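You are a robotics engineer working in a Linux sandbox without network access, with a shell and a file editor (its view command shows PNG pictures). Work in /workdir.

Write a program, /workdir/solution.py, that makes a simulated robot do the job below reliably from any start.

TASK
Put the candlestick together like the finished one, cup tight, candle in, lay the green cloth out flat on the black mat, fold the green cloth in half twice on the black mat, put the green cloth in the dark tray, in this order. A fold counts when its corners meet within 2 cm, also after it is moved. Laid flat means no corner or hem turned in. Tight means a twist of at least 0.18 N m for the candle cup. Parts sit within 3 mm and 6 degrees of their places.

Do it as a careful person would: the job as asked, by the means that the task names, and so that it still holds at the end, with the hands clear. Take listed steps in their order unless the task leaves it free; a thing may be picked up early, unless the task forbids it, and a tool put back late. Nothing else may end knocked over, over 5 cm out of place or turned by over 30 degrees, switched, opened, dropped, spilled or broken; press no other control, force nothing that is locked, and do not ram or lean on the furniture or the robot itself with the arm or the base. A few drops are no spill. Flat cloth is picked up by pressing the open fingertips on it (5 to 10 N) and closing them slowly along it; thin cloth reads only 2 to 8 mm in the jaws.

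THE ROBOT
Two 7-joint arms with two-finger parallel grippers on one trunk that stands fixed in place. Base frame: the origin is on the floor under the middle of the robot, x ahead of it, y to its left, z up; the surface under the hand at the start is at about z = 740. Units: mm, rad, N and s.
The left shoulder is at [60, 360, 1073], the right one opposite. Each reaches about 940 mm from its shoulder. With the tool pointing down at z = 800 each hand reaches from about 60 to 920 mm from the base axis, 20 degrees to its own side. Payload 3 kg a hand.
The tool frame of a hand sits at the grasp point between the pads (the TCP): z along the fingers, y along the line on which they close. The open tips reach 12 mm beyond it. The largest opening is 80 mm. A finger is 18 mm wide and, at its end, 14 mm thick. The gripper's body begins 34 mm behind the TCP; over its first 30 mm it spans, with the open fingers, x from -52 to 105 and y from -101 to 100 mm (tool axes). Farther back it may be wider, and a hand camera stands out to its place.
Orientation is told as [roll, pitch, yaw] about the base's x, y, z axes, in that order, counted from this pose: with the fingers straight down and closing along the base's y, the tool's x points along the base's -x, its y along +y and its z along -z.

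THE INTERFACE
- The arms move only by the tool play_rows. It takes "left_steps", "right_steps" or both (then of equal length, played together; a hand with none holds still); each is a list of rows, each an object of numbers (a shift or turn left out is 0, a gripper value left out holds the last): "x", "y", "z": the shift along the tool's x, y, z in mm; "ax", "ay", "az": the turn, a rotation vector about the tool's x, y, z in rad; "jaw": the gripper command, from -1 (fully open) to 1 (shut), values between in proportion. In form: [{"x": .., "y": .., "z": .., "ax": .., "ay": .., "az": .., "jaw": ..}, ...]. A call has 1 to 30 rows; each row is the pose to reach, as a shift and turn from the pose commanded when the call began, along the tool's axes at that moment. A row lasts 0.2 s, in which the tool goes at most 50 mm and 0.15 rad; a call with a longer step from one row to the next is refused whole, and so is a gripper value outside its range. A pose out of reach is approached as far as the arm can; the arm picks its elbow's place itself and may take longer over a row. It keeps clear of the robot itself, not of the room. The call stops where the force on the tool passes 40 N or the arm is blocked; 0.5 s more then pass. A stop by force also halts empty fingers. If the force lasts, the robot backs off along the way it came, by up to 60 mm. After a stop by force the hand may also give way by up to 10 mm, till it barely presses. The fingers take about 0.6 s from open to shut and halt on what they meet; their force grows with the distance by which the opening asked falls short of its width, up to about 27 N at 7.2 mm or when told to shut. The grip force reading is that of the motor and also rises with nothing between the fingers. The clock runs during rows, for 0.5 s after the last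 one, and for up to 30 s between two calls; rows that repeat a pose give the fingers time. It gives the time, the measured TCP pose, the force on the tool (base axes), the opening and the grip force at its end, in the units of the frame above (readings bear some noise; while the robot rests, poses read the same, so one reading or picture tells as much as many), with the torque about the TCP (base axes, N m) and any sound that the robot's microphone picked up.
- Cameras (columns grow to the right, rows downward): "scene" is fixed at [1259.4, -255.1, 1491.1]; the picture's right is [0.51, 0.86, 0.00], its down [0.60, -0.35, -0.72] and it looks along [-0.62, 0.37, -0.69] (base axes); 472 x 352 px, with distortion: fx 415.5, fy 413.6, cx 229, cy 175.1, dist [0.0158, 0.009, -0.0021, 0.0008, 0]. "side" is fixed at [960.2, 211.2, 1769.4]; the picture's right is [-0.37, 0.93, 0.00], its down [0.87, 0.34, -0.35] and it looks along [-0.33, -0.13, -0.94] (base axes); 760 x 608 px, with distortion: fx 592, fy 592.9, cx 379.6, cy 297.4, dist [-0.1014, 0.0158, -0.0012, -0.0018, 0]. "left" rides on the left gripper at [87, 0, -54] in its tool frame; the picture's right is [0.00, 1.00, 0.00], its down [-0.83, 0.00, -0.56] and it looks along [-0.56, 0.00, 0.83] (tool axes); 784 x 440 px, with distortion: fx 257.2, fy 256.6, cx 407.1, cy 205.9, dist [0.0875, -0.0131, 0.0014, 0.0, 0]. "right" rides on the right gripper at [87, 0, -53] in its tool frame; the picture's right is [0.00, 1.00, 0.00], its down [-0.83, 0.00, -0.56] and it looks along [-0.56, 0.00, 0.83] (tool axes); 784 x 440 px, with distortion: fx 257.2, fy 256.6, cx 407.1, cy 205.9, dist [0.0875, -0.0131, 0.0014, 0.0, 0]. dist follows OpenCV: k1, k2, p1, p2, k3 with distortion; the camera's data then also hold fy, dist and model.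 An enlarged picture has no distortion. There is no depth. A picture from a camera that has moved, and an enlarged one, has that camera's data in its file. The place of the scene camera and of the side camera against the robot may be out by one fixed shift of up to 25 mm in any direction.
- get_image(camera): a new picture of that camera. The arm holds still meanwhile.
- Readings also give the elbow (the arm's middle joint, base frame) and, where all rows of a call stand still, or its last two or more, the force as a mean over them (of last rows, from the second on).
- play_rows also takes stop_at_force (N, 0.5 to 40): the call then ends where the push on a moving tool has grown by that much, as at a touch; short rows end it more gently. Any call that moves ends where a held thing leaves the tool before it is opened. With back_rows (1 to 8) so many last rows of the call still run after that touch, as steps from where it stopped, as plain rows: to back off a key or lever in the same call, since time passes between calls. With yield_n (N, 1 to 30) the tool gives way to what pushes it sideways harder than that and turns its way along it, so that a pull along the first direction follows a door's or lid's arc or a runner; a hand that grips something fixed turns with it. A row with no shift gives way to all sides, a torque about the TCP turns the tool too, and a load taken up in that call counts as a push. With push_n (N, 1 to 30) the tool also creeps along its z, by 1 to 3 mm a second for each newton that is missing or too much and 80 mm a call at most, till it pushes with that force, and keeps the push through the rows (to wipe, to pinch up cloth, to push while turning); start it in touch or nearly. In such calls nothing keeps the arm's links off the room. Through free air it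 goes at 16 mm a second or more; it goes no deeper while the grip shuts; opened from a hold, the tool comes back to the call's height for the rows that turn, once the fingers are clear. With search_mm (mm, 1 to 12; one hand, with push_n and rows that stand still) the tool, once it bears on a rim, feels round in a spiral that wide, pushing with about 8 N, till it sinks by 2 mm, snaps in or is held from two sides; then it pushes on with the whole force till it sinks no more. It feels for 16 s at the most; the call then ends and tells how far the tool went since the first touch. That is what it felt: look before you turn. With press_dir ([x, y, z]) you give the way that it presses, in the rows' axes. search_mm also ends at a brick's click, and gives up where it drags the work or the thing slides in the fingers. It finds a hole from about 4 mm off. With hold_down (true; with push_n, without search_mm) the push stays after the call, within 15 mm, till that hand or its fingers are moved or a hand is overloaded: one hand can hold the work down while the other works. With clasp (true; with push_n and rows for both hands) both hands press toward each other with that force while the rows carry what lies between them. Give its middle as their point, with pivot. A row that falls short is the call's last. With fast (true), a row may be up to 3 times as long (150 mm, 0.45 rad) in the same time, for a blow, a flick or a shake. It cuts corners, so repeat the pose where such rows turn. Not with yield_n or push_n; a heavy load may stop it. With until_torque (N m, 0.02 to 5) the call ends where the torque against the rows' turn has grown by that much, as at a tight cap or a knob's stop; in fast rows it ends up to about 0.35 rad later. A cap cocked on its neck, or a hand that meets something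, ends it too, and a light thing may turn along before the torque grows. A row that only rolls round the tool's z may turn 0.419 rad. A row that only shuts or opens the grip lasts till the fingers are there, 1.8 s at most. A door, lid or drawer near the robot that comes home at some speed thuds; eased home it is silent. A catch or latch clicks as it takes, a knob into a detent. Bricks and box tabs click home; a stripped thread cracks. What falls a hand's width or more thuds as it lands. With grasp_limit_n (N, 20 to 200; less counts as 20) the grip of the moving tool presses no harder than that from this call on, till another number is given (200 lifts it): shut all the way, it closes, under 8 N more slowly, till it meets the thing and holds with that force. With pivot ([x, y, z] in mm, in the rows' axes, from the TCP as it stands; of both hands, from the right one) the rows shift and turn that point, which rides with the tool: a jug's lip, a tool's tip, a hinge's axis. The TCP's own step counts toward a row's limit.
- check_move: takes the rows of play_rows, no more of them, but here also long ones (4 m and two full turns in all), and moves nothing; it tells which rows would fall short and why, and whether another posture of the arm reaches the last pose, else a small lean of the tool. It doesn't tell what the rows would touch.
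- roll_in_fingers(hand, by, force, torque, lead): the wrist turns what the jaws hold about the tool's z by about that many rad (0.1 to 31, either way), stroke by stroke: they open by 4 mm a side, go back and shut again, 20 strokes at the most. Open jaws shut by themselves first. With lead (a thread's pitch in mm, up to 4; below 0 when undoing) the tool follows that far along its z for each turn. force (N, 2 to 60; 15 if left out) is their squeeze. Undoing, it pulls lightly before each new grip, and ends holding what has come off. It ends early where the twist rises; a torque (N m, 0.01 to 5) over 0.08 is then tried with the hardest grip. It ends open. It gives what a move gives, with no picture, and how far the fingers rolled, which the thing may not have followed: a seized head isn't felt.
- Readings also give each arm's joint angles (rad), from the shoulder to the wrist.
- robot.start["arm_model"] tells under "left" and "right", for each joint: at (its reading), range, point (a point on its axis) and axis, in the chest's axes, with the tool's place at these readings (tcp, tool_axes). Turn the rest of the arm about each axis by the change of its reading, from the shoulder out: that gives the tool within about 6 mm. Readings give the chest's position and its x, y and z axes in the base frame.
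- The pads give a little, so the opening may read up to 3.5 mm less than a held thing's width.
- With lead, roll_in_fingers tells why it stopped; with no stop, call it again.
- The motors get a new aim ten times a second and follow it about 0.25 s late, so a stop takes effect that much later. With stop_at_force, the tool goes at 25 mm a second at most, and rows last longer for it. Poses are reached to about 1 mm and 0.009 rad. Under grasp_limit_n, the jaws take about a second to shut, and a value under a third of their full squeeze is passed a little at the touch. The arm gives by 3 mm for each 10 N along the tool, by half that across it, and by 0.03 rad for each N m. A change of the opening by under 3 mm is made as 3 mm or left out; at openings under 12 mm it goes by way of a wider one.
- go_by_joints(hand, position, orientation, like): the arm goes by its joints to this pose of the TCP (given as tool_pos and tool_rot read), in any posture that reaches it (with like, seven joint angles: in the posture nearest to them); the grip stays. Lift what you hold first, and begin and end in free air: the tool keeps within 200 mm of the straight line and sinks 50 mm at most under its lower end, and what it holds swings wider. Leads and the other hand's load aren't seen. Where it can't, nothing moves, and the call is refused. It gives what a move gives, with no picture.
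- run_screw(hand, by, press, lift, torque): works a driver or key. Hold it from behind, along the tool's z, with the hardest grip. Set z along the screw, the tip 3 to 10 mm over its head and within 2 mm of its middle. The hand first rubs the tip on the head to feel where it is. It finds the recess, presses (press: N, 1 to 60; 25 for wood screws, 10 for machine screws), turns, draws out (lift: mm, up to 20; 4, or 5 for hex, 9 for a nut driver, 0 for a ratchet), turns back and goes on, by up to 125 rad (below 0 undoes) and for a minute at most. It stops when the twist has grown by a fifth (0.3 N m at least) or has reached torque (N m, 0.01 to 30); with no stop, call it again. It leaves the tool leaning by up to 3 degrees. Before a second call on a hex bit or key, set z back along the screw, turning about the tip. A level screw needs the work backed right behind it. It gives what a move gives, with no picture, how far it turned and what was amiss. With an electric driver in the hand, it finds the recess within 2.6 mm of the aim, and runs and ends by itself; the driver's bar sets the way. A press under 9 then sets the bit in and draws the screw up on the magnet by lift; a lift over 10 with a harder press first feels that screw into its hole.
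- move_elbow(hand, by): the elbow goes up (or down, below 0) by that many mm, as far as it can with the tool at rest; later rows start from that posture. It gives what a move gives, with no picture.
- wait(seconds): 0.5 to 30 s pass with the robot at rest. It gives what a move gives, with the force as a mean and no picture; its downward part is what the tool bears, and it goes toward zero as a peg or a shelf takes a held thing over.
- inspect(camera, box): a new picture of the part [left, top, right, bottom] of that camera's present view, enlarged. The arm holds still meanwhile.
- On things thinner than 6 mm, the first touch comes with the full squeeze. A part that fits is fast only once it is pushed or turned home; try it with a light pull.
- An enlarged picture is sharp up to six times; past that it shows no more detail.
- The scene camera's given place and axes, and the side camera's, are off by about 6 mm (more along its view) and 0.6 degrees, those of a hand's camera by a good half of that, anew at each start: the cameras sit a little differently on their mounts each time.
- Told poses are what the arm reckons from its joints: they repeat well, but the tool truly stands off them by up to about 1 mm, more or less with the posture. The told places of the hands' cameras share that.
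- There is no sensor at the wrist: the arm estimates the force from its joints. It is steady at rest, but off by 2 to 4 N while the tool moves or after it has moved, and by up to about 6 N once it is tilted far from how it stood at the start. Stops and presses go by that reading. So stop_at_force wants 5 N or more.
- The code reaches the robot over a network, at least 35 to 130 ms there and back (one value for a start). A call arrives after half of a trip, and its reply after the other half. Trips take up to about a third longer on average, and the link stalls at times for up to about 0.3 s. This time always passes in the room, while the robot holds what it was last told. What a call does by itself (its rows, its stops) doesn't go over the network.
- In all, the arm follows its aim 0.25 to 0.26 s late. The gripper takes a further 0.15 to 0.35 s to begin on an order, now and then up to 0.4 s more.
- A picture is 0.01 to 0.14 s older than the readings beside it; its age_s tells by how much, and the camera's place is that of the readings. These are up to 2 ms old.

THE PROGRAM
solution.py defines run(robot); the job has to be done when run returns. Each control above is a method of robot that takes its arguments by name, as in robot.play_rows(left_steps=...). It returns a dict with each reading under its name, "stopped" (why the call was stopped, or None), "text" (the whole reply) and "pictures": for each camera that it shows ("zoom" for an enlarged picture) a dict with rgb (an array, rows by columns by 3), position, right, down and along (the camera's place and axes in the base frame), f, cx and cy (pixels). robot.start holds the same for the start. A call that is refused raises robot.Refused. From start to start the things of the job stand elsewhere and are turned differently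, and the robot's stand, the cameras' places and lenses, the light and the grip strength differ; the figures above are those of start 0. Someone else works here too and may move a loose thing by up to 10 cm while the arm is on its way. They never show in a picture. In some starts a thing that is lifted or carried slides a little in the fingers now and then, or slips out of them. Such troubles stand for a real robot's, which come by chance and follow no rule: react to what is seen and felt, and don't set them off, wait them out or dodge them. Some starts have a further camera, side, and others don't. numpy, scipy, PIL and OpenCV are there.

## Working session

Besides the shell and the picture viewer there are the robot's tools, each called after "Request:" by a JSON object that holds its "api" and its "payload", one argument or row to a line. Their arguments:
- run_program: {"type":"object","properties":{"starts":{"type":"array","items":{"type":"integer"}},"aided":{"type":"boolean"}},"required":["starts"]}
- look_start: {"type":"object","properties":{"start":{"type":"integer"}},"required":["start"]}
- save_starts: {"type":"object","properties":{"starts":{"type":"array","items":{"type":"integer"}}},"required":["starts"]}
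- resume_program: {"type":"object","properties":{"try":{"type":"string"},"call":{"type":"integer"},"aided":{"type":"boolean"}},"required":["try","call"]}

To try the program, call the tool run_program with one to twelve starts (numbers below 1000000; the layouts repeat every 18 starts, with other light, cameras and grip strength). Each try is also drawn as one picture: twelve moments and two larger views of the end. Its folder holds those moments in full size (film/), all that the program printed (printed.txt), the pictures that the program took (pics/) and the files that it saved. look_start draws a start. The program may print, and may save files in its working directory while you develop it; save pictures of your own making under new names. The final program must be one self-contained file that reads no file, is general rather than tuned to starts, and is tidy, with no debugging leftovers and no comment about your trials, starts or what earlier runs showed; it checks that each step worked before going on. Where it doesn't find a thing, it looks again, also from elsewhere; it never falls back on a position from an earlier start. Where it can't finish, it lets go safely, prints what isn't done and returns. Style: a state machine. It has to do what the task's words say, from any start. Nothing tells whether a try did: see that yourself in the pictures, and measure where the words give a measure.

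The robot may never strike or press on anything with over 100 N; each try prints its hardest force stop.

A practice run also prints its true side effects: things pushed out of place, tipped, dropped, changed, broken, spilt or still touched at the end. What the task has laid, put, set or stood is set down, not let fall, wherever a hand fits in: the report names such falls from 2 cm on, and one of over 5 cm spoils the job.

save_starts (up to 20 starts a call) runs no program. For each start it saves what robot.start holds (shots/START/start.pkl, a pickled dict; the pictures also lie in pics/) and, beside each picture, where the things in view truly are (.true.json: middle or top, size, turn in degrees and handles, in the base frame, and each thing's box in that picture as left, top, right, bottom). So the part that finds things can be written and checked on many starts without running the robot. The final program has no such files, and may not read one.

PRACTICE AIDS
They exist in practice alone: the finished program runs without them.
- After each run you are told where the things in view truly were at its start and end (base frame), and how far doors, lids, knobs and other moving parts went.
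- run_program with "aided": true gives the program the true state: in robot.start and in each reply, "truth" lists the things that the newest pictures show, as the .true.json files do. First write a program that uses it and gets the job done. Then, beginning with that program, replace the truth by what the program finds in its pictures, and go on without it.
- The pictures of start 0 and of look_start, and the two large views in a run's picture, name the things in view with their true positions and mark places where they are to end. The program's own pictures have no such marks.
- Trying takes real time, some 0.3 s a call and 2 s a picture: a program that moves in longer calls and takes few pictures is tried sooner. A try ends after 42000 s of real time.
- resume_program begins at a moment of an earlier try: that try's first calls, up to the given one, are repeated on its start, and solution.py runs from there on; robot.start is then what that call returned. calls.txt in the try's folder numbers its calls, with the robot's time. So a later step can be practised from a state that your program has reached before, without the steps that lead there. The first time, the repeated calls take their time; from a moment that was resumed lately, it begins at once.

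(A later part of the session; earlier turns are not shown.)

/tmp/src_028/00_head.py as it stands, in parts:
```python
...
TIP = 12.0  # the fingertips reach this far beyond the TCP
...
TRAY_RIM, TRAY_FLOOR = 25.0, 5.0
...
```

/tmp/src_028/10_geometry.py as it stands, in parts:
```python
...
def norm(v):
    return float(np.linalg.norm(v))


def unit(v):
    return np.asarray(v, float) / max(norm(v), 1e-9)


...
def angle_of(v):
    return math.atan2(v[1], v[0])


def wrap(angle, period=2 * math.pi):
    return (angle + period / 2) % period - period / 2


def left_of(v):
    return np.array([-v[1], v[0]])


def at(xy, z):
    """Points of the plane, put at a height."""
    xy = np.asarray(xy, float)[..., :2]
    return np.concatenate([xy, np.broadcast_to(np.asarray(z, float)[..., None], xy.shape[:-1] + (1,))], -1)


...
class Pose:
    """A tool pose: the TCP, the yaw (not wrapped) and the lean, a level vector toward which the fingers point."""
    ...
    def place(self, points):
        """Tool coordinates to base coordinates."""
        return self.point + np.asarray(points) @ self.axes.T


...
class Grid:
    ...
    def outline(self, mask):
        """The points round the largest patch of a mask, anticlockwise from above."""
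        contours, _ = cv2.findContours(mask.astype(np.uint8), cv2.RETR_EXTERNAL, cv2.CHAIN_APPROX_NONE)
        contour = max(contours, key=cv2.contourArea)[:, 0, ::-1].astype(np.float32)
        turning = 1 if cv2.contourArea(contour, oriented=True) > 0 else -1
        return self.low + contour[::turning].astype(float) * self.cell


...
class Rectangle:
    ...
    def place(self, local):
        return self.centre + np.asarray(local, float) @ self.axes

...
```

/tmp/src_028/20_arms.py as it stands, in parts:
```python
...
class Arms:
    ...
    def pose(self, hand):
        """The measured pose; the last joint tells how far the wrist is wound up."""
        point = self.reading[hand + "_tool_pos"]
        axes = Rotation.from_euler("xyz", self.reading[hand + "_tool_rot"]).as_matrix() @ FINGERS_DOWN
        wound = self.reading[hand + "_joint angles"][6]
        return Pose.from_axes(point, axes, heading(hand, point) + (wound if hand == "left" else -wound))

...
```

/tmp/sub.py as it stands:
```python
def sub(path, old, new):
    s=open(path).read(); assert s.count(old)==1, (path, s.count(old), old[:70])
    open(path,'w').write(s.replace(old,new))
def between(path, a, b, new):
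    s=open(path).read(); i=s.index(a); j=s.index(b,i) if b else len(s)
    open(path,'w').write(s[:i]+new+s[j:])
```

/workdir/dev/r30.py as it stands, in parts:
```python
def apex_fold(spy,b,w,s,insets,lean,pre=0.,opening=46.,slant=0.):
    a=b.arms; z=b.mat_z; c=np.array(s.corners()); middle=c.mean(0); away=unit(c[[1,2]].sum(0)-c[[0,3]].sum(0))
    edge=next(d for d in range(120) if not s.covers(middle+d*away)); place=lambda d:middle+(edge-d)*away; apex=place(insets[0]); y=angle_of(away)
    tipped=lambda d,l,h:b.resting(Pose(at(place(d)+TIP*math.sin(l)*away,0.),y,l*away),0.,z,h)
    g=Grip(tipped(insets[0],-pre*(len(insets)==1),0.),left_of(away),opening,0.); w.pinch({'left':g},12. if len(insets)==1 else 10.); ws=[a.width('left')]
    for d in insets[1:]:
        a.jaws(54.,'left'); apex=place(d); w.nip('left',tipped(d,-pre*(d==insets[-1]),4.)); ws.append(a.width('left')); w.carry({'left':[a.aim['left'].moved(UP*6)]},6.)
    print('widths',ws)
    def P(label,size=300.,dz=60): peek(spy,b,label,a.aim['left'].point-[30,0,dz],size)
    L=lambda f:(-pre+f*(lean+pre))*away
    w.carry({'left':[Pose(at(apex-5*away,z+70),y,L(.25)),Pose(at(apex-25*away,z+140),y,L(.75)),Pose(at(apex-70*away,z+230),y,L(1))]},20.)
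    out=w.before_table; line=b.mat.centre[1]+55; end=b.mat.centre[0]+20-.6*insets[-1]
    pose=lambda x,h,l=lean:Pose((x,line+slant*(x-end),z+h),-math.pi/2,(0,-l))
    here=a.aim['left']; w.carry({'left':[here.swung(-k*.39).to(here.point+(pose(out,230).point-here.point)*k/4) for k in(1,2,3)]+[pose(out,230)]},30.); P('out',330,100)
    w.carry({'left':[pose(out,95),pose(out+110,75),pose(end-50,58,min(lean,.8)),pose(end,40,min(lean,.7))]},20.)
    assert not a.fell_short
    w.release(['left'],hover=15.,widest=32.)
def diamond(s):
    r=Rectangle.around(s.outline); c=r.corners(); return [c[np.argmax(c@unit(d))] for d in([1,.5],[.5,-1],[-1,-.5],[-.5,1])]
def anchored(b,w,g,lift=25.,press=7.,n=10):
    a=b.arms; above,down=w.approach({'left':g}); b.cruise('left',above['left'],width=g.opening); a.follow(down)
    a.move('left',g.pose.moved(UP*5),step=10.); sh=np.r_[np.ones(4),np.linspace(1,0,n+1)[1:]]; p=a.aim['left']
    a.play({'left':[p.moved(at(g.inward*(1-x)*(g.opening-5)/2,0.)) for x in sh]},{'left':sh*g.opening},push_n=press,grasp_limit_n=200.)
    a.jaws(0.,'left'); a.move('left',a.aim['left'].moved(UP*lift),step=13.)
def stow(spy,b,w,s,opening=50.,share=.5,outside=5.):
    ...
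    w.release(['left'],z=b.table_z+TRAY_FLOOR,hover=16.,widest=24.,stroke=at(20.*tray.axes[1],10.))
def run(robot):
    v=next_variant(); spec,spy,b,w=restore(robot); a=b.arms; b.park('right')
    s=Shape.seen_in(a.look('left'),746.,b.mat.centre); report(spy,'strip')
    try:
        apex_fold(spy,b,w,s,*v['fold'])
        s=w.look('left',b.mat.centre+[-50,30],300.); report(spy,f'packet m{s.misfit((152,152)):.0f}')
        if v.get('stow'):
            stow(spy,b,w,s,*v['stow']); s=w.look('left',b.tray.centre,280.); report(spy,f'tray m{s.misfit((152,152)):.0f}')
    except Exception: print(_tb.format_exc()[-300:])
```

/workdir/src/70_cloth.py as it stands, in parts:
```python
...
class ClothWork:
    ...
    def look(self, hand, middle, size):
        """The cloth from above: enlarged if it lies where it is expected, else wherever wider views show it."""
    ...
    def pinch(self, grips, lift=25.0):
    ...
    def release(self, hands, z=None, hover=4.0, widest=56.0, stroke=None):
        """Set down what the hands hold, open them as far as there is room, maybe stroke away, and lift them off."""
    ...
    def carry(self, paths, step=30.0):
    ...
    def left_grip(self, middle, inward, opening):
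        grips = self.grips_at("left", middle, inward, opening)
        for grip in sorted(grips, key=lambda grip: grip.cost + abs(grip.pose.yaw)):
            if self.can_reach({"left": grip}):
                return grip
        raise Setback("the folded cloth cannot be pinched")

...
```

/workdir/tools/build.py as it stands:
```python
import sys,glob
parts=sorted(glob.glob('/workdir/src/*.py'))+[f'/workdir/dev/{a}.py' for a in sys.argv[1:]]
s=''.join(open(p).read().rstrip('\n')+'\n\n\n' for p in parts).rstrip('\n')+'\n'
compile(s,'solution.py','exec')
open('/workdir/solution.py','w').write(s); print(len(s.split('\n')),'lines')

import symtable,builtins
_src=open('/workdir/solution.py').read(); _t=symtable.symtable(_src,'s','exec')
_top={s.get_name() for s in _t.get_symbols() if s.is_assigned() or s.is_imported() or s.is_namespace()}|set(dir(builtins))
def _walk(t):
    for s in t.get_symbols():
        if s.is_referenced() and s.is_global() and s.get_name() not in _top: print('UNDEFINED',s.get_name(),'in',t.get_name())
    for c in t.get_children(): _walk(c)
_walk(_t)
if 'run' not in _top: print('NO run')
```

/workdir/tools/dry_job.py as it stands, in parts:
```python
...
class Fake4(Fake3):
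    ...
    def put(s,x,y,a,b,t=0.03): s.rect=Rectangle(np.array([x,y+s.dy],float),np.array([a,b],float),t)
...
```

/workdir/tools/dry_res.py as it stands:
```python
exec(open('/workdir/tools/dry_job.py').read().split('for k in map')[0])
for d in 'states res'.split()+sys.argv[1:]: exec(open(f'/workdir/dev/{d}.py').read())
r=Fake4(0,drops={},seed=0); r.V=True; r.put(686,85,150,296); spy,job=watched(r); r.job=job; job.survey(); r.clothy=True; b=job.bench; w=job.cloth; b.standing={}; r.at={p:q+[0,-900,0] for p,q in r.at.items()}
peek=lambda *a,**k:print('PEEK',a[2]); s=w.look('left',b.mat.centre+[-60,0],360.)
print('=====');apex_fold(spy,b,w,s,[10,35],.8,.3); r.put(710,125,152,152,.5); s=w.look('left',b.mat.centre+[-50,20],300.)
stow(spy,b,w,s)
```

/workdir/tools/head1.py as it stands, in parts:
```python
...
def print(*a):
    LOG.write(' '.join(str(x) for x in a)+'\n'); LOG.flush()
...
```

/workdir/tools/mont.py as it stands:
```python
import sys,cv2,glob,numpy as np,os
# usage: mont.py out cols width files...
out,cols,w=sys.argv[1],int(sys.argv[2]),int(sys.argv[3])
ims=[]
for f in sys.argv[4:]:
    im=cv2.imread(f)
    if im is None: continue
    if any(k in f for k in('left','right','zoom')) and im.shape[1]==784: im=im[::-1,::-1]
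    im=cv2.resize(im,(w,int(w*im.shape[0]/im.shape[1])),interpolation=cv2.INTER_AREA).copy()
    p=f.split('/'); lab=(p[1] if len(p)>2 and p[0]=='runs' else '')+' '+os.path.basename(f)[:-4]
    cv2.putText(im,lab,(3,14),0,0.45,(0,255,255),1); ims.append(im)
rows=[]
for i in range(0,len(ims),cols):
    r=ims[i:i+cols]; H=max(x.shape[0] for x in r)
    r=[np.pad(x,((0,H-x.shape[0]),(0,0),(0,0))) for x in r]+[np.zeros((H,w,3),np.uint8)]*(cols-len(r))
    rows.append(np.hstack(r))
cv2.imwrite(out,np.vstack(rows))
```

Request:
{"api": "resume_program", "payload": {
  "try": "029_start41",
  "call": 85,
  "aided": true
}}

```text
start 41: the program ran to its end; ended at 228 s after 34 calls; force stops 0; side effects: none; picture: runs/036_start41/film.png
truly, at the start (base frame, mm): candlestick foot middle [792.0, -161.0, 810.0], turned -88.0 degrees; brass ball middle [597.0, -129.0, 753.0], turned -91.0 degrees; brass stem middle [744.0, -265.0, 765.0], turned -63.0 degrees; brass collar middle [886.0, -165.0, 748.0], turned -97.0 degrees; drip pan middle [641.0, -238.0, 748.0], turned -123.0 degrees; red candle middle [935.0, -218.0, 790.0], turned -104.0 degrees; candle cup middle [819.0, -266.0, 758.0], turned -153.0 degrees; green cloth middle [759.0, 109.0, 764.0], its own corners [[753.0, 122.0, 743.0], [726.0, 14.0, 744.0], [723.0, 123.0, 762.0], [767.0, 234.0, 743.0]], 20% lying open; black mat top [760.0, 90.0, 742.0], turned -90.0 degrees; dark tray top [755.0, 400.0, 745.0], turned -90.0 degrees; mallet rest middle [700.0, -382.0, 768.0], turned -90.0 degrees; gong post middle [850.0, -382.0, 857.0], turned -90.0 degrees; mallet rest middle [700.0, -438.0, 768.0], turned -90.0 degrees; red crest middle [772.0, -410.0, 771.0], turned -90.0 degrees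; gong post middle [850.0, -438.0, 857.0], turned -90.0 degrees; drilled parts block middle [775.0, -410.0, 751.0], turned -90.0 degrees
truly, at the end (base frame, mm): candlestick foot middle [611.0, -345.0, 810.0], turned -88.0 degrees; brass ball middle [597.0, -129.0, 753.0], turned -91.0 degrees; brass stem middle [744.0, -265.0, 765.0], turned -63.0 degrees; brass collar middle [886.0, -165.0, 748.0], turned -97.0 degrees; drip pan middle [641.0, -238.0, 748.0], turned -123.0 degrees; red candle middle [935.0, -218.0, 790.0], turned -104.0 degrees; candle cup middle [819.0, -266.0, 758.0], turned -153.0 degrees; green cloth middle [715.0, 122.0, 749.0], its own corners [[614.0, 137.0, 745.0], [617.0, 131.0, 747.0], [626.0, 150.0, 743.0], [622.0, 130.0, 744.0]], 26% lying open; black mat top [760.0, 90.0, 742.0], turned -90.0 degrees; dark tray top [755.0, 400.0, 745.0], turned -90.0 degrees; mallet rest middle [700.0, -382.0, 768.0], turned -90.0 degrees; mallet rest middle [700.0, -438.0, 768.0], turned -90.0 degrees; red crest middle [772.0, -410.0, 771.0], turned -90.0 degrees; gong post middle [850.0, -382.0, 857.0], turned -90.0 degrees; gong post middle [850.0, -438.0, 857.0], turned -90.0 degrees; drilled parts block middle [775.0, -410.0, 751.0], turned -90.0 degrees
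V {'fold': [[10, 35, 60], 0.7]}
strip D2 300 D3 300 [[616,-61,1],[618,-58,3],[614,239,2],[617,236,1]]
widths [4.4, 4.8, 4.6]
out w4.4,31.5 D2 38 D3 38 [[488,137,80],[489,132,86],[521,153,86],[504,132,85]]
packet m11 D2 21 D3 21 [[614,137,3],[617,131,5],[626,150,1],[622,130,2]]
```

```bash
cd /workdir; python tools/mont.py view/a.png 3 480 $(for r in 034 035 036; do ls runs/${r}_start41/snap_0[123].png runs/${r}_start41/top_0[12].png; done 2>/dev/null)
```

```text
(no output)
```

View /workdir/view/a.png

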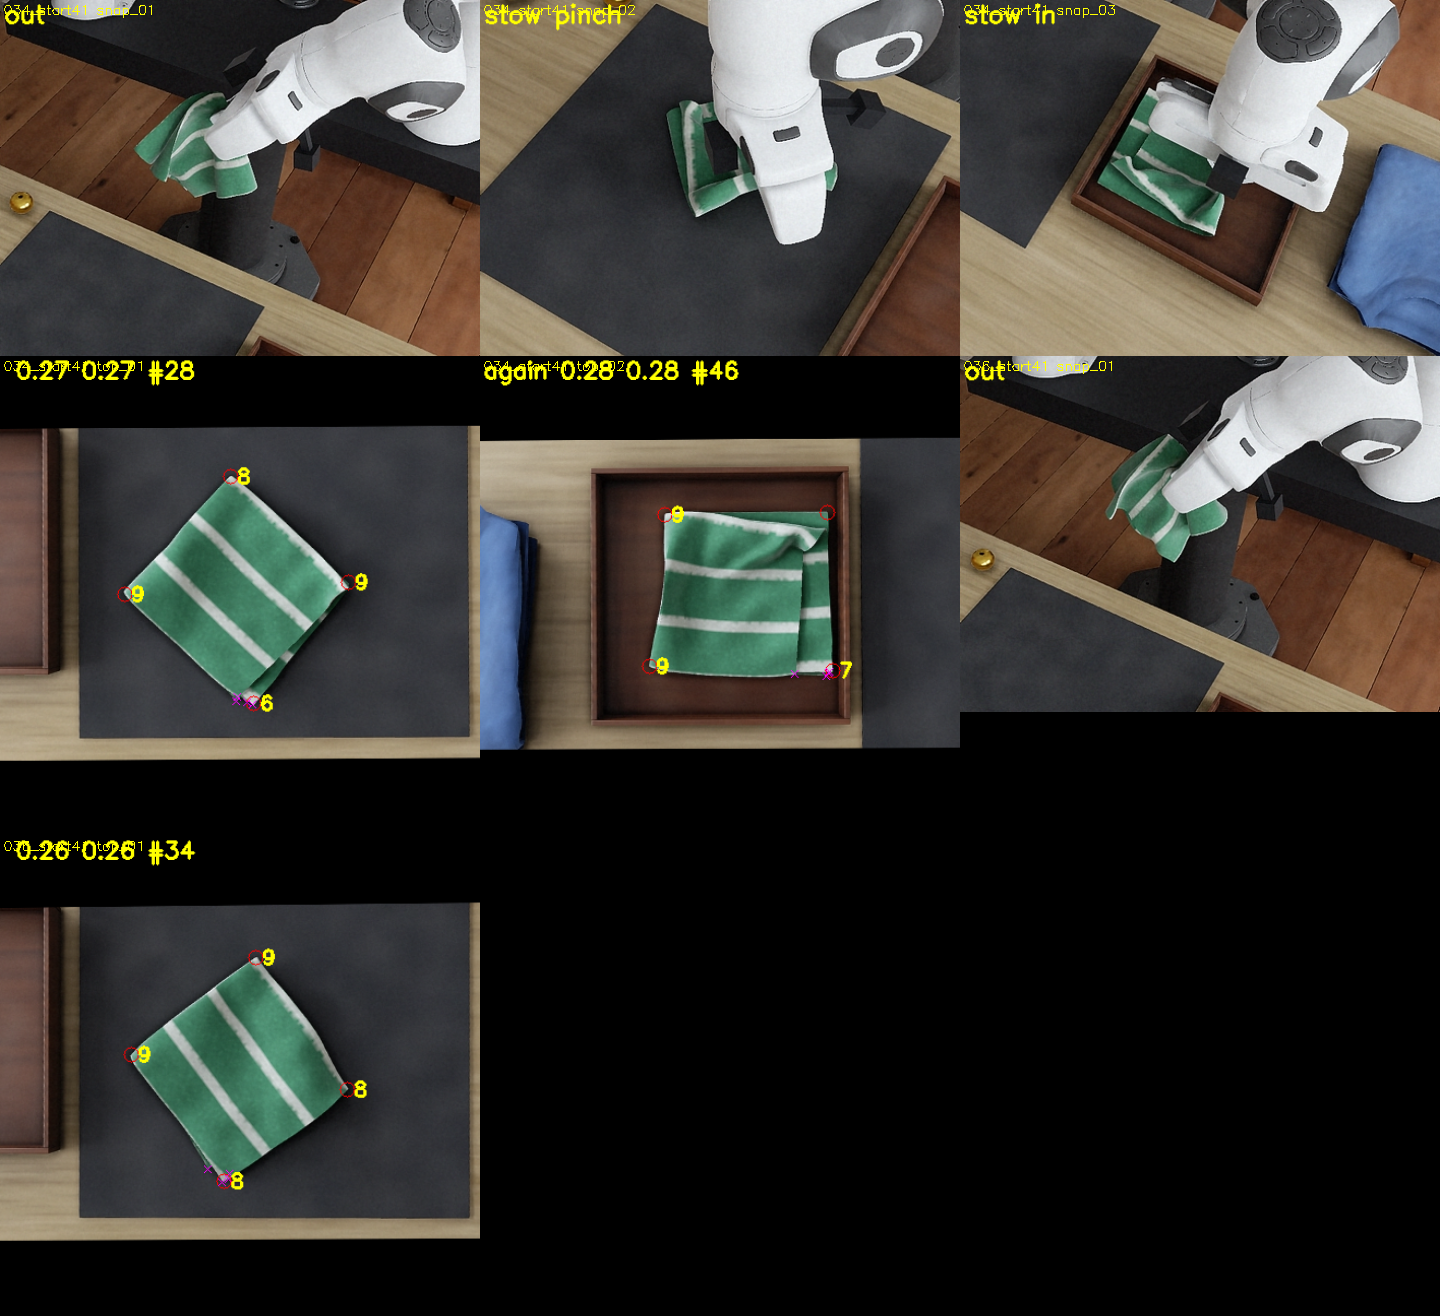

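```bash
cd /workdir; python - <<'E'
exec(open('/workdir/tools/sub.py').read())
p='dev/r30.py'
sub(p,"place(d)+TIP*math.sin(l)*away","place(d)-TIP*math.sin(l)*away")
between(p,"def anchored(","def run(robot)",'''def stow(spy,b,w,s,mode,extra=.25,opening=44.):
    a=b.arms; z=b.mat_z; tray=b.tray; apex,right,free,left=diamond(s); inward=unit(free-apex)
    def P(label,size=300.,dz=60): peek(spy,b,label,a.aim['left'].point-[30,0,dz],size)
    apex=s.outline[np.argmin(np.linalg.norm(s.outline-apex,axis=1))]
    g=w.left_grip(apex+(opening/2-5)*inward,inward,opening); w.pinch({'left':g},20.); P('stow pinch',200,dz=10); y=g.pose.yaw; p=g.pose.point[:2]
    d=unit([1.,1.]); turn=wrap(angle_of(-d)-angle_of(inward)); yaw=y+turn
    if mode=='hang':
        side=left_of(inward); pose=lambda along,h,e=extra:Pose(at(tray.centre+along*d,z+h),yaw,-e*left_of(d))
        w.carry({'left':[Pose(at(p+5*inward,z+70),y,.3*extra*side),Pose(at(p+90*inward,z+215),y,extra*side),pose(-230,215)]},25.); P('stow up',330,100)
        w.carry({'left':[pose(-205,180),pose(-115,120),pose(-10,70),pose(62,42,extra/2)]},20.)
    else:
        pts=[p+[5,30],p+[-25,110],tray.centre+[-50,-80],tray.centre+[-45,-20],tray.centre+[-5,20],tray.centre+[46,46]]; hs=[45,50,62,62,55,42]; ts=[.3,1.2,1.85,1.7,1.2,.8]
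        w.carry({'left':[Pose(at(q,z+h),y+t+wrap(math.pi-angle_of(inward))) for q,h,t in zip(pts,hs,ts)]},15.)
    P('stow in',260,10); assert not a.fell_short
    w.release(['left'],z=b.table_z+TRAY_FLOOR,hover=16.,widest=24.,stroke=at(14.*d,10.))
''')
s=open('tools/dry_res.py').read().split("print('=====')")[0]
s+='''print('=====');apex_fold(spy,b,w,s,[10,35],.8,.3); print('====='); r.put(710,125,152,152,.7); s=w.look('left',b.mat.centre+[-50,20],300.)
stow(spy,b,w,s,'hang');print('=====');stow(spy,b,w,s,'drag')
'''
open('tools/dry_res.py','w').write(s)
E
cat tools/sub.py; python tools/build.py lib dbg states res r30
cd /tmp/w; timeout 200 python /workdir/tools/dry_res.py r30 2>&1 | sed -n '/=====/,$p' | cut -c1-150
```

```text
def sub(path, old, new):
    s=open(path).read(); assert s.count(old)==1, (path, s.count(old), old[:70])
    open(path,'w').write(s.replace(old,new))
def between(path, a, b, new):
    s=open(path).read(); i=s.index(a); j=s.index(b,i) if b else len(s)
    open(path,'w').write(s[:i]+new+s[j:])
2610 lines
=====
   l [ 626.   90. 1054.] -0.27 [0.4 0. ] w 46 low 294 room 30
   l [ 753.   87. 1058.] 0.03 [0. 0.] w 46 low 304 room 30
   l [753.  87. 766.] 0.03 [0. 0.] w 46 low 12 room 30
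   l [753.  87. 757.] 0.03 [0. 0.] w 46 low 3 room 30
   l [753.  87. 757.] 0.03 [0. 0.] w 2 low 3 room 30
   l [753.  87. 757.] 0.03 [0. 0.] w 2 low 3 room 30
   l [753.  87. 767.] 0.03 [0. 0.] w 2 low 13 room 30
   l [753.  87. 767.] 0.03 [0. 0.] w 54 low 13 room 30
   l [731.  86. 768.] 0.03 [-0.3 -0. ] w 54 low 12 room 30
   l [731.  86. 758.] 0.03 [-0.3 -0. ] w 54 low 2 room 30
   l [731.  86. 758.] 0.03 [-0.3 -0. ] w 2 low 2 room 30
   l [731.  86. 758.] 0.03 [-0.3 -0. ] w 2 low 2 room 30
   l [731.  86. 764.] 0.03 [-0.3 -0. ] w 2 low 8 room 30
widths [2.5, 2.5]
   l [658.  84. 970.] 0.03 [0.8 0. ] w 2 low 183 room 30
   l [501. 145. 970.] -1.57 [ 0.  -0.8] w 2 low 183 room 30
PEEK out
   l [759. 145. 780.] -1.57 [ 0.  -0.7] w 2 low 4 room 5
   l [759. 145. 780.] -1.57 [ 0.  -0.7] w 2 low 4 room 5
   l [759. 145. 780.] -1.57 [ 0.  -0.7] w 32 low 4 room 5
   l [759. 145. 835.] -1.57 [ 0.  -0.7] w 32 low 59 room 30
   l [ 759.  145. 1058.] -1.57 [ 0.  -0.7] w 32 low 282 room 30
=====
   l [ 636.  110. 1054.] -3.14 [ 0.4 -0. ] w 80 low 297 room 30
   l [ 799.  117. 1058.] -1.66 [ 0. -0.] w 44 low 303 room 30
   l [799. 117. 766.] -1.66 [ 0. -0.] w 44 low 12 room 30
   l [799. 117. 757.] -1.66 [ 0. -0.] w 44 low 3 room 30
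   l [799. 117. 757.] -1.66 [ 0. -0.] w 2 low 3 room 30
   l [799. 117. 757.] -1.66 [ 0. -0.] w 2 low 3 room 30
   l [799. 117. 777.] -1.66 [ 0. -0.] w 2 low 23 room 30
PEEK stow pinch
   l [594. 234. 955.] -0.79 [ 0.2 -0.2] w 2 low 199 room 30
PEEK stow up
   l [800. 440. 782.] -0.79 [ 0.1 -0.1] w 2 low 27 room 30
PEEK stow in
   l [800. 440. 772.] -0.79 [ 0.1 -0.1] w 2 low 17 room 30
   l [800. 440. 772.] -0.79 [ 0.1 -0.1] w 24 low 17 room 30
   l [810. 450. 837.] -0.79 [ 0. -0.] w 24 low 83 room 30
   l [ 810.  450. 1058.] -0.79 [ 0. -0.] w 24 low 304 room 30
=====
   l [ 799.  117. 1058.] -1.66 [ 0. -0.] w 44 low 303 room 30
   l [799. 117. 766.] -1.66 [-0. -0.] w 44 low 12 room 30
   l [799. 117. 757.] -1.66 [-0. -0.] w 44 low 3 room 30
   l [799. 117. 757.] -1.66 [-0. -0.] w 2 low 3 room 30
   l [799. 117. 757.] -1.66 [-0. -0.] w 2 low 3 room 30
   l [799. 117. 777.] -1.66 [-0. -0.] w 2 low 23 room 30
PEEK stow pinch
   l [790. 436. 785.] -0.67 [-0. -0.] w 2 low 31 room 30
   l [802. 442. 782.] -0.77 [0. 0.] w 2 low 28 room 30
PEEK stow in
   l [802. 442. 771.] -0.77 [0. 0.] w 2 low 17 room 30
   l [802. 442. 771.] -0.77 [0. 0.] w 24 low 17 room 25
   l [812. 452. 836.] -0.77 [0. 0.] w 24 low 82 room 30
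   l [ 812.  452. 1058.] -0.77 [0. 0.] w 24 low 304 room 30
```

```bash
cd /workdir; echo '[{"fold":[[10,37],0.8,0.3],"stow":["hang"]},{"fold":[[10,45],0.8,0.15],"stow":["drag"]}]' > dev/queue.json
```

```text
(no output)
```

Request:
{"api": "resume_program", "payload": {
  "try": "029_start41",
  "call": 85,
  "aided": true
}}

```text
start 41: the program ran to its end; ended at 246 s after 46 calls; force stops 0; side effects: none; picture: runs/037_start41/film.png
truly, at the start (base frame, mm): candlestick foot middle [792.0, -161.0, 810.0], turned -88.0 degrees; brass ball middle [597.0, -129.0, 753.0], turned -91.0 degrees; brass stem middle [744.0, -265.0, 765.0], turned -63.0 degrees; brass collar middle [886.0, -165.0, 748.0], turned -97.0 degrees; drip pan middle [641.0, -238.0, 748.0], turned -123.0 degrees; red candle middle [935.0, -218.0, 790.0], turned -104.0 degrees; candle cup middle [819.0, -266.0, 758.0], turned -153.0 degrees; green cloth middle [759.0, 109.0, 764.0], its own corners [[753.0, 122.0, 743.0], [726.0, 14.0, 744.0], [723.0, 123.0, 762.0], [767.0, 234.0, 743.0]], 20% lying open; black mat top [760.0, 90.0, 742.0], turned -90.0 degrees; dark tray top [755.0, 400.0, 745.0], turned -90.0 degrees; mallet rest middle [700.0, -382.0, 768.0], turned -90.0 degrees; gong post middle [850.0, -382.0, 857.0], turned -90.0 degrees; mallet rest middle [700.0, -438.0, 768.0], turned -90.0 degrees; red crest middle [772.0, -410.0, 771.0], turned -90.0 degrees; gong post middle [850.0, -438.0, 857.0], turned -90.0 degrees; drilled parts block middle [775.0, -410.0, 751.0], turned -90.0 degrees
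truly, at the end (base frame, mm): candlestick foot middle [611.0, -345.0, 810.0], turned -88.0 degrees; brass ball middle [597.0, -129.0, 753.0], turned -91.0 degrees; brass stem middle [744.0, -265.0, 765.0], turned -63.0 degrees; brass collar middle [886.0, -165.0, 748.0], turned -97.0 degrees; drip pan middle [641.0, -238.0, 748.0], turned -123.0 degrees; red candle middle [935.0, -218.0, 790.0], turned -104.0 degrees; candle cup middle [819.0, -266.0, 758.0], turned -153.0 degrees; green cloth middle [746.0, 396.0, 751.0], its own corners [[698.0, 307.0, 750.0], [692.0, 325.0, 748.0], [652.0, 361.0, 746.0], [658.0, 339.0, 746.0]], 29% lying open; black mat top [760.0, 90.0, 742.0], turned -90.0 degrees; dark tray top [755.0, 400.0, 745.0], turned -90.0 degrees; dark tray middle [755.0, 400.0, 752.0], turned -90.0 degrees; mallet rest middle [700.0, -382.0, 768.0], turned -90.0 degrees; mallet rest middle [700.0, -438.0, 768.0], turned -90.0 degrees; folded blue t-shirt middle [728.0, 657.0, 771.0], turned -89.0 degrees; red crest middle [772.0, -410.0, 771.0], turned -90.0 degrees; gong post middle [850.0, -382.0, 857.0], turned -90.0 degrees
V {'fold': [[10, 37], 0.8, 0.3], 'stow': ['hang']}
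strip D2 300 D3 300 [[616,-61,1],[618,-58,3],[614,239,2],[617,236,1]]
widths [3.5, 4.8]
out w4.6,31.5 D2 19 D3 24 [[477,95,66],[470,98,73],[485,110,59],[486,94,62]]
packet m15 D2 23 D3 23 [[611,120,8],[617,135,6],[612,131,1],[612,113,3]]
stow pinch w3.0,31.5 D2 21 D3 21 [[633,121,8],[640,135,6],[634,132,1],[634,115,3]]
stow up w3.0,31.5 D2 72 D3 72 [[609,214,22],[602,222,32],[581,280,16],[582,255,11]]
stow in w3.0,31.5 D2 71 D3 71 [[698,307,8],[692,325,6],[652,361,4],[658,339,5]]
tray m34 D2 71 D3 71 [[698,307,8],[692,325,6],[652,361,4],[658,339,4]]
```

Request:
{"api": "resume_program", "payload": {
  "try": "029_start41",
  "call": 85,
  "aided": true
}}

```text
start 41: the program ran to its end; ended at 251 s after 45 calls; force stops 0; side effects: none; picture: runs/038_start41/film.png
truly, at the start (base frame, mm): candlestick foot middle [792.0, -161.0, 810.0], turned -88.0 degrees; brass ball middle [597.0, -129.0, 753.0], turned -91.0 degrees; brass stem middle [744.0, -265.0, 765.0], turned -63.0 degrees; brass collar middle [886.0, -165.0, 748.0], turned -97.0 degrees; drip pan middle [641.0, -238.0, 748.0], turned -123.0 degrees; red candle middle [935.0, -218.0, 790.0], turned -104.0 degrees; candle cup middle [819.0, -266.0, 758.0], turned -153.0 degrees; green cloth middle [759.0, 109.0, 764.0], its own corners [[753.0, 122.0, 743.0], [726.0, 14.0, 744.0], [723.0, 123.0, 762.0], [767.0, 234.0, 743.0]], 20% lying open; black mat top [760.0, 90.0, 742.0], turned -90.0 degrees; dark tray top [755.0, 400.0, 745.0], turned -90.0 degrees; mallet rest middle [700.0, -382.0, 768.0], turned -90.0 degrees; gong post middle [850.0, -382.0, 857.0], turned -90.0 degrees; mallet rest middle [700.0, -438.0, 768.0], turned -90.0 degrees; red crest middle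 [772.0, -410.0, 771.0], turned -90.0 degrees; gong post middle [850.0, -438.0, 857.0], turned -90.0 degrees; drilled parts block middle [775.0, -410.0, 751.0], turned -90.0 degrees
truly, at the end (base frame, mm): candlestick foot middle [611.0, -345.0, 810.0], turned -88.0 degrees; brass ball middle [597.0, -129.0, 753.0], turned -91.0 degrees; brass stem middle [744.0, -265.0, 765.0], turned -63.0 degrees; brass collar middle [886.0, -165.0, 748.0], turned -97.0 degrees; drip pan middle [641.0, -238.0, 748.0], turned -123.0 degrees; red candle middle [935.0, -218.0, 790.0], turned -104.0 degrees; candle cup middle [819.0, -266.0, 758.0], turned -153.0 degrees; green cloth middle [747.0, 393.0, 752.0], its own corners [[693.0, 307.0, 753.0], [686.0, 327.0, 749.0], [667.0, 332.0, 746.0], [680.0, 323.0, 748.0]], 27% lying open; black mat top [760.0, 90.0, 742.0], turned -90.0 degrees; dark tray top [755.0, 400.0, 745.0], turned -90.0 degrees; dark tray middle [755.0, 400.0, 752.0], turned -90.0 degrees; mallet rest middle [700.0, -382.0, 768.0], turned -90.0 degrees; mallet rest middle [700.0, -438.0, 768.0], turned -90.0 degrees; folded blue t-shirt middle [728.0, 657.0, 771.0], turned -89.0 degrees; red crest middle [772.0, -410.0, 771.0], turned -90.0 degrees; gong post middle [850.0, -382.0, 857.0], turned -90.0 degrees
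V {'fold': [[10, 45], 0.8, 0.15], 'stow': ['drag']}
strip D2 300 D3 300 [[616,-61,1],[618,-58,3],[614,239,2],[617,236,1]]
widths [4.1, 4.6]
out w4.1,31.5 D2 28 D3 31 [[486,90,71],[473,92,80],[487,116,66],[485,104,69]]
packet m22 D2 34 D3 34 [[610,113,5],[620,131,3],[623,144,1],[622,129,2]]
stow pinch w2.8,31.5 D2 33 D3 34 [[630,106,6],[640,126,4],[639,138,1],[640,122,3]]
stow in w2.3,31.5 D2 36 D3 37 [[693,307,11],[686,327,7],[668,333,4],[680,324,6]]
tray m36 D2 36 D3 37 [[693,307,11],[686,327,7],[667,332,4],[680,323,6]]
```

```bash
cd /workdir; python tools/mont.py view/a.png 3 480 $(for r in 037 038; do ls runs/${r}_start41/snap_0[1234].png runs/${r}_start41/top_0[12].png; done 2>/dev/null)
```

```text
(no output)
```

View /workdir/view/a.png

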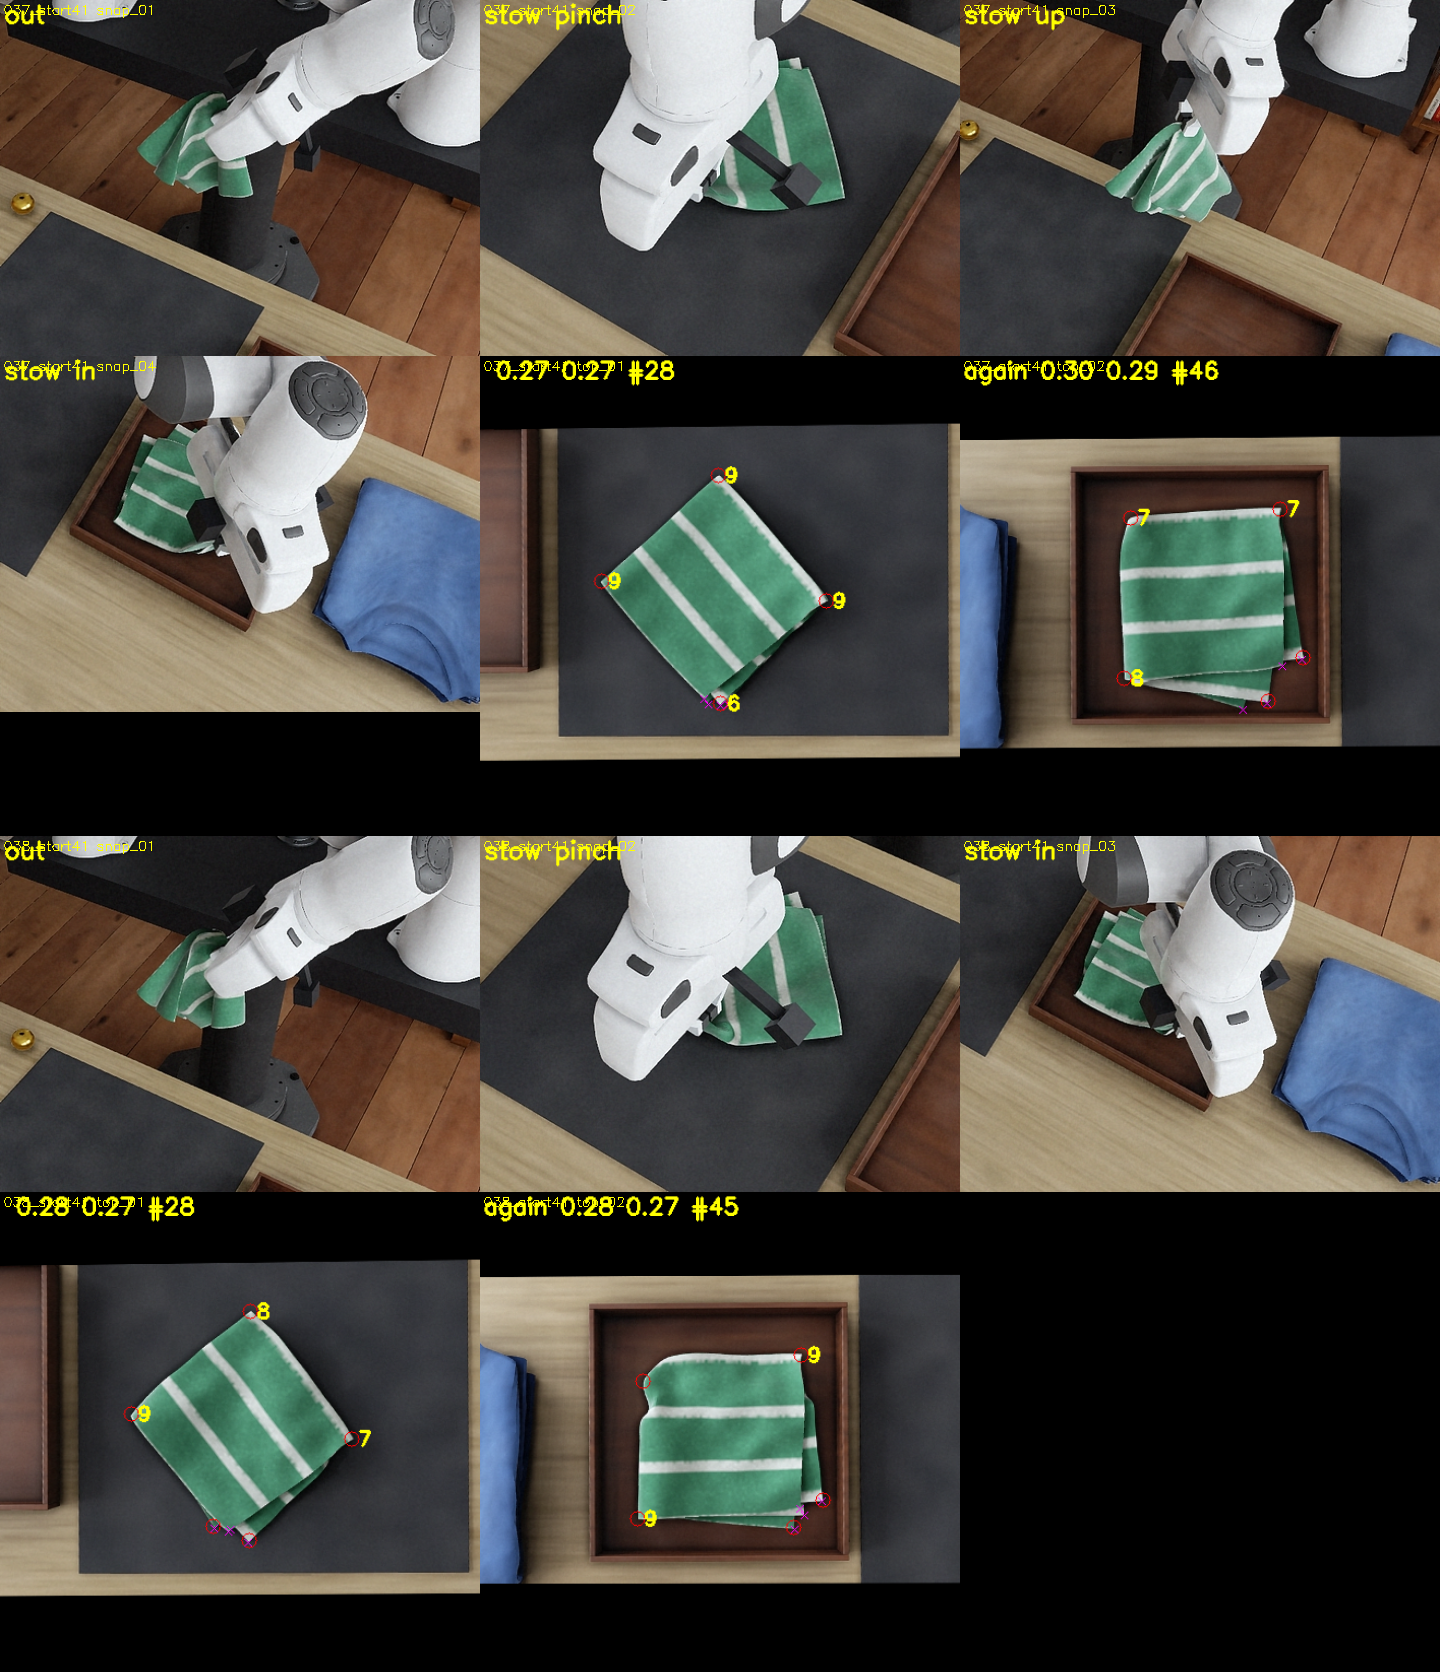

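```bash
cd /workdir; ls runs | awk -F_ '{print $1}' | uniq -c | tr '\n' ';'; echo; for r in 023 024 025 026 027 028; do for d in runs/${r}_*; do echo "== $d"; grep -v "^V\|Trace\|File\|\^" $d/printed.txt | cut -c1-130 | tail -9; done; done 2>/dev/null | head -90
```

```text
      1 002;      2 003;      1 004;      6 005;      6 006;     12 007;      1 008;     12 009;      1 010;     12 011;     12 012;     12 013;     12 014;     12 015;     12 016;      1 017;      1 018;      1 019;      1 020;     12 021;     12 022;      1 023;      1 024;      1 025;      1 026;      1 027;      1 028;     12 029;      1 030;      1 031;      1 032;      1 033;      1 034;      1 035;      1 036;      1 037;      1 038;
== runs/023_start0
carry w4.2,4.7 D2 24 D3 24 [[616,-65,11],[615,-66,17],[610,-43,19],[620,-48,13]]
carry w4.2,4.7 D2 22 D3 23 [[612,2,4],[609,3,8],[604,23,1],[618,8,1]]
open_hands w32.0,31.7 D2 22 D3 23 [[612,2,4],[609,3,8],[604,23,1],[618,8,1]]
packet m4 D2 22 D3 23 [[612,2,5],[608,4,8],[604,23,1],[618,8,1]]
close_on w3.9,31.7 D2 23 D3 24 [[608,21,4],[603,35,7],[600,43,1],[614,27,1]]
carry w3.9,31.7 D2 21 D3 21 [[687,222,4],[683,238,4],[681,241,1],[694,225,1]]
carry w3.9,31.7 D2 21 D3 22 [[686,298,8],[680,316,11],[681,313,4],[692,299,4]]
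open_hands w23.9,31.7 D2 20 D3 21 [[686,298,8],[680,315,11],[681,312,4],[692,299,4]]
tray m11 D2 20 D3 21 [[686,298,8],[680,315,11],[681,312,4],[692,299,4]]
== runs/024_start35
flat D2 417 D3 417 [[886,-72,1],[592,-73,1],[589,220,1],[884,217,4]]
shared STATES={21
shut w2.5,4.3 D2 391 D3 391 [[853,-84,1],[614,-75,1],[609,221,1],[867,214,3]]
lifted w2.5,2.5 D2 389 D3 389 [[854,-83,1],[612,-75,1],[610,220,1],[865,210,4]]
high w2.5,2.5 D2 356 D3 356 [[830,-80,1],[640,-74,1],[639,220,1],[830,212,4]]
enough
== runs/025_start35
r w2.6 draw 20,31 l w2.2 draw 18,18
hang w2.2,2.6 D2 305 D3 306 [[734,-87,58],[739,-77,44],[737,218,37],[743,209,38]]
r dy -10 dz 14 l dy -9 dz 1 rt 80
== runs/026_start35
r w3.0 draw 20,31 l w2.9 draw 19,19
hang w2.9,3.0 D2 305 D3 306 [[742,-86,57],[748,-75,45],[727,219,37],[738,211,39]]
r dy -11 dz 12 l dy -8 dz 2 rt 100
== runs/027_start35
r w2.2 draw 23,18 l w2.4 draw 19,21
hang w2.4,2.2 D2 294 D3 294 [[744,-75,39],[743,-74,44],[732,219,38],[740,217,41]]
r dy -1 dz -5 l dy -2 dz 3 rt 108
== runs/028_start35
r w2.5 draw 20,18 l w3.0 draw 17,18
hang w2.9,2.4 D2 297 D3 297 [[745,-76,38],[743,-73,42],[731,221,37],[748,219,39]]
r dy -3 dz -4 l dy -2 dz 2 rt 155
```

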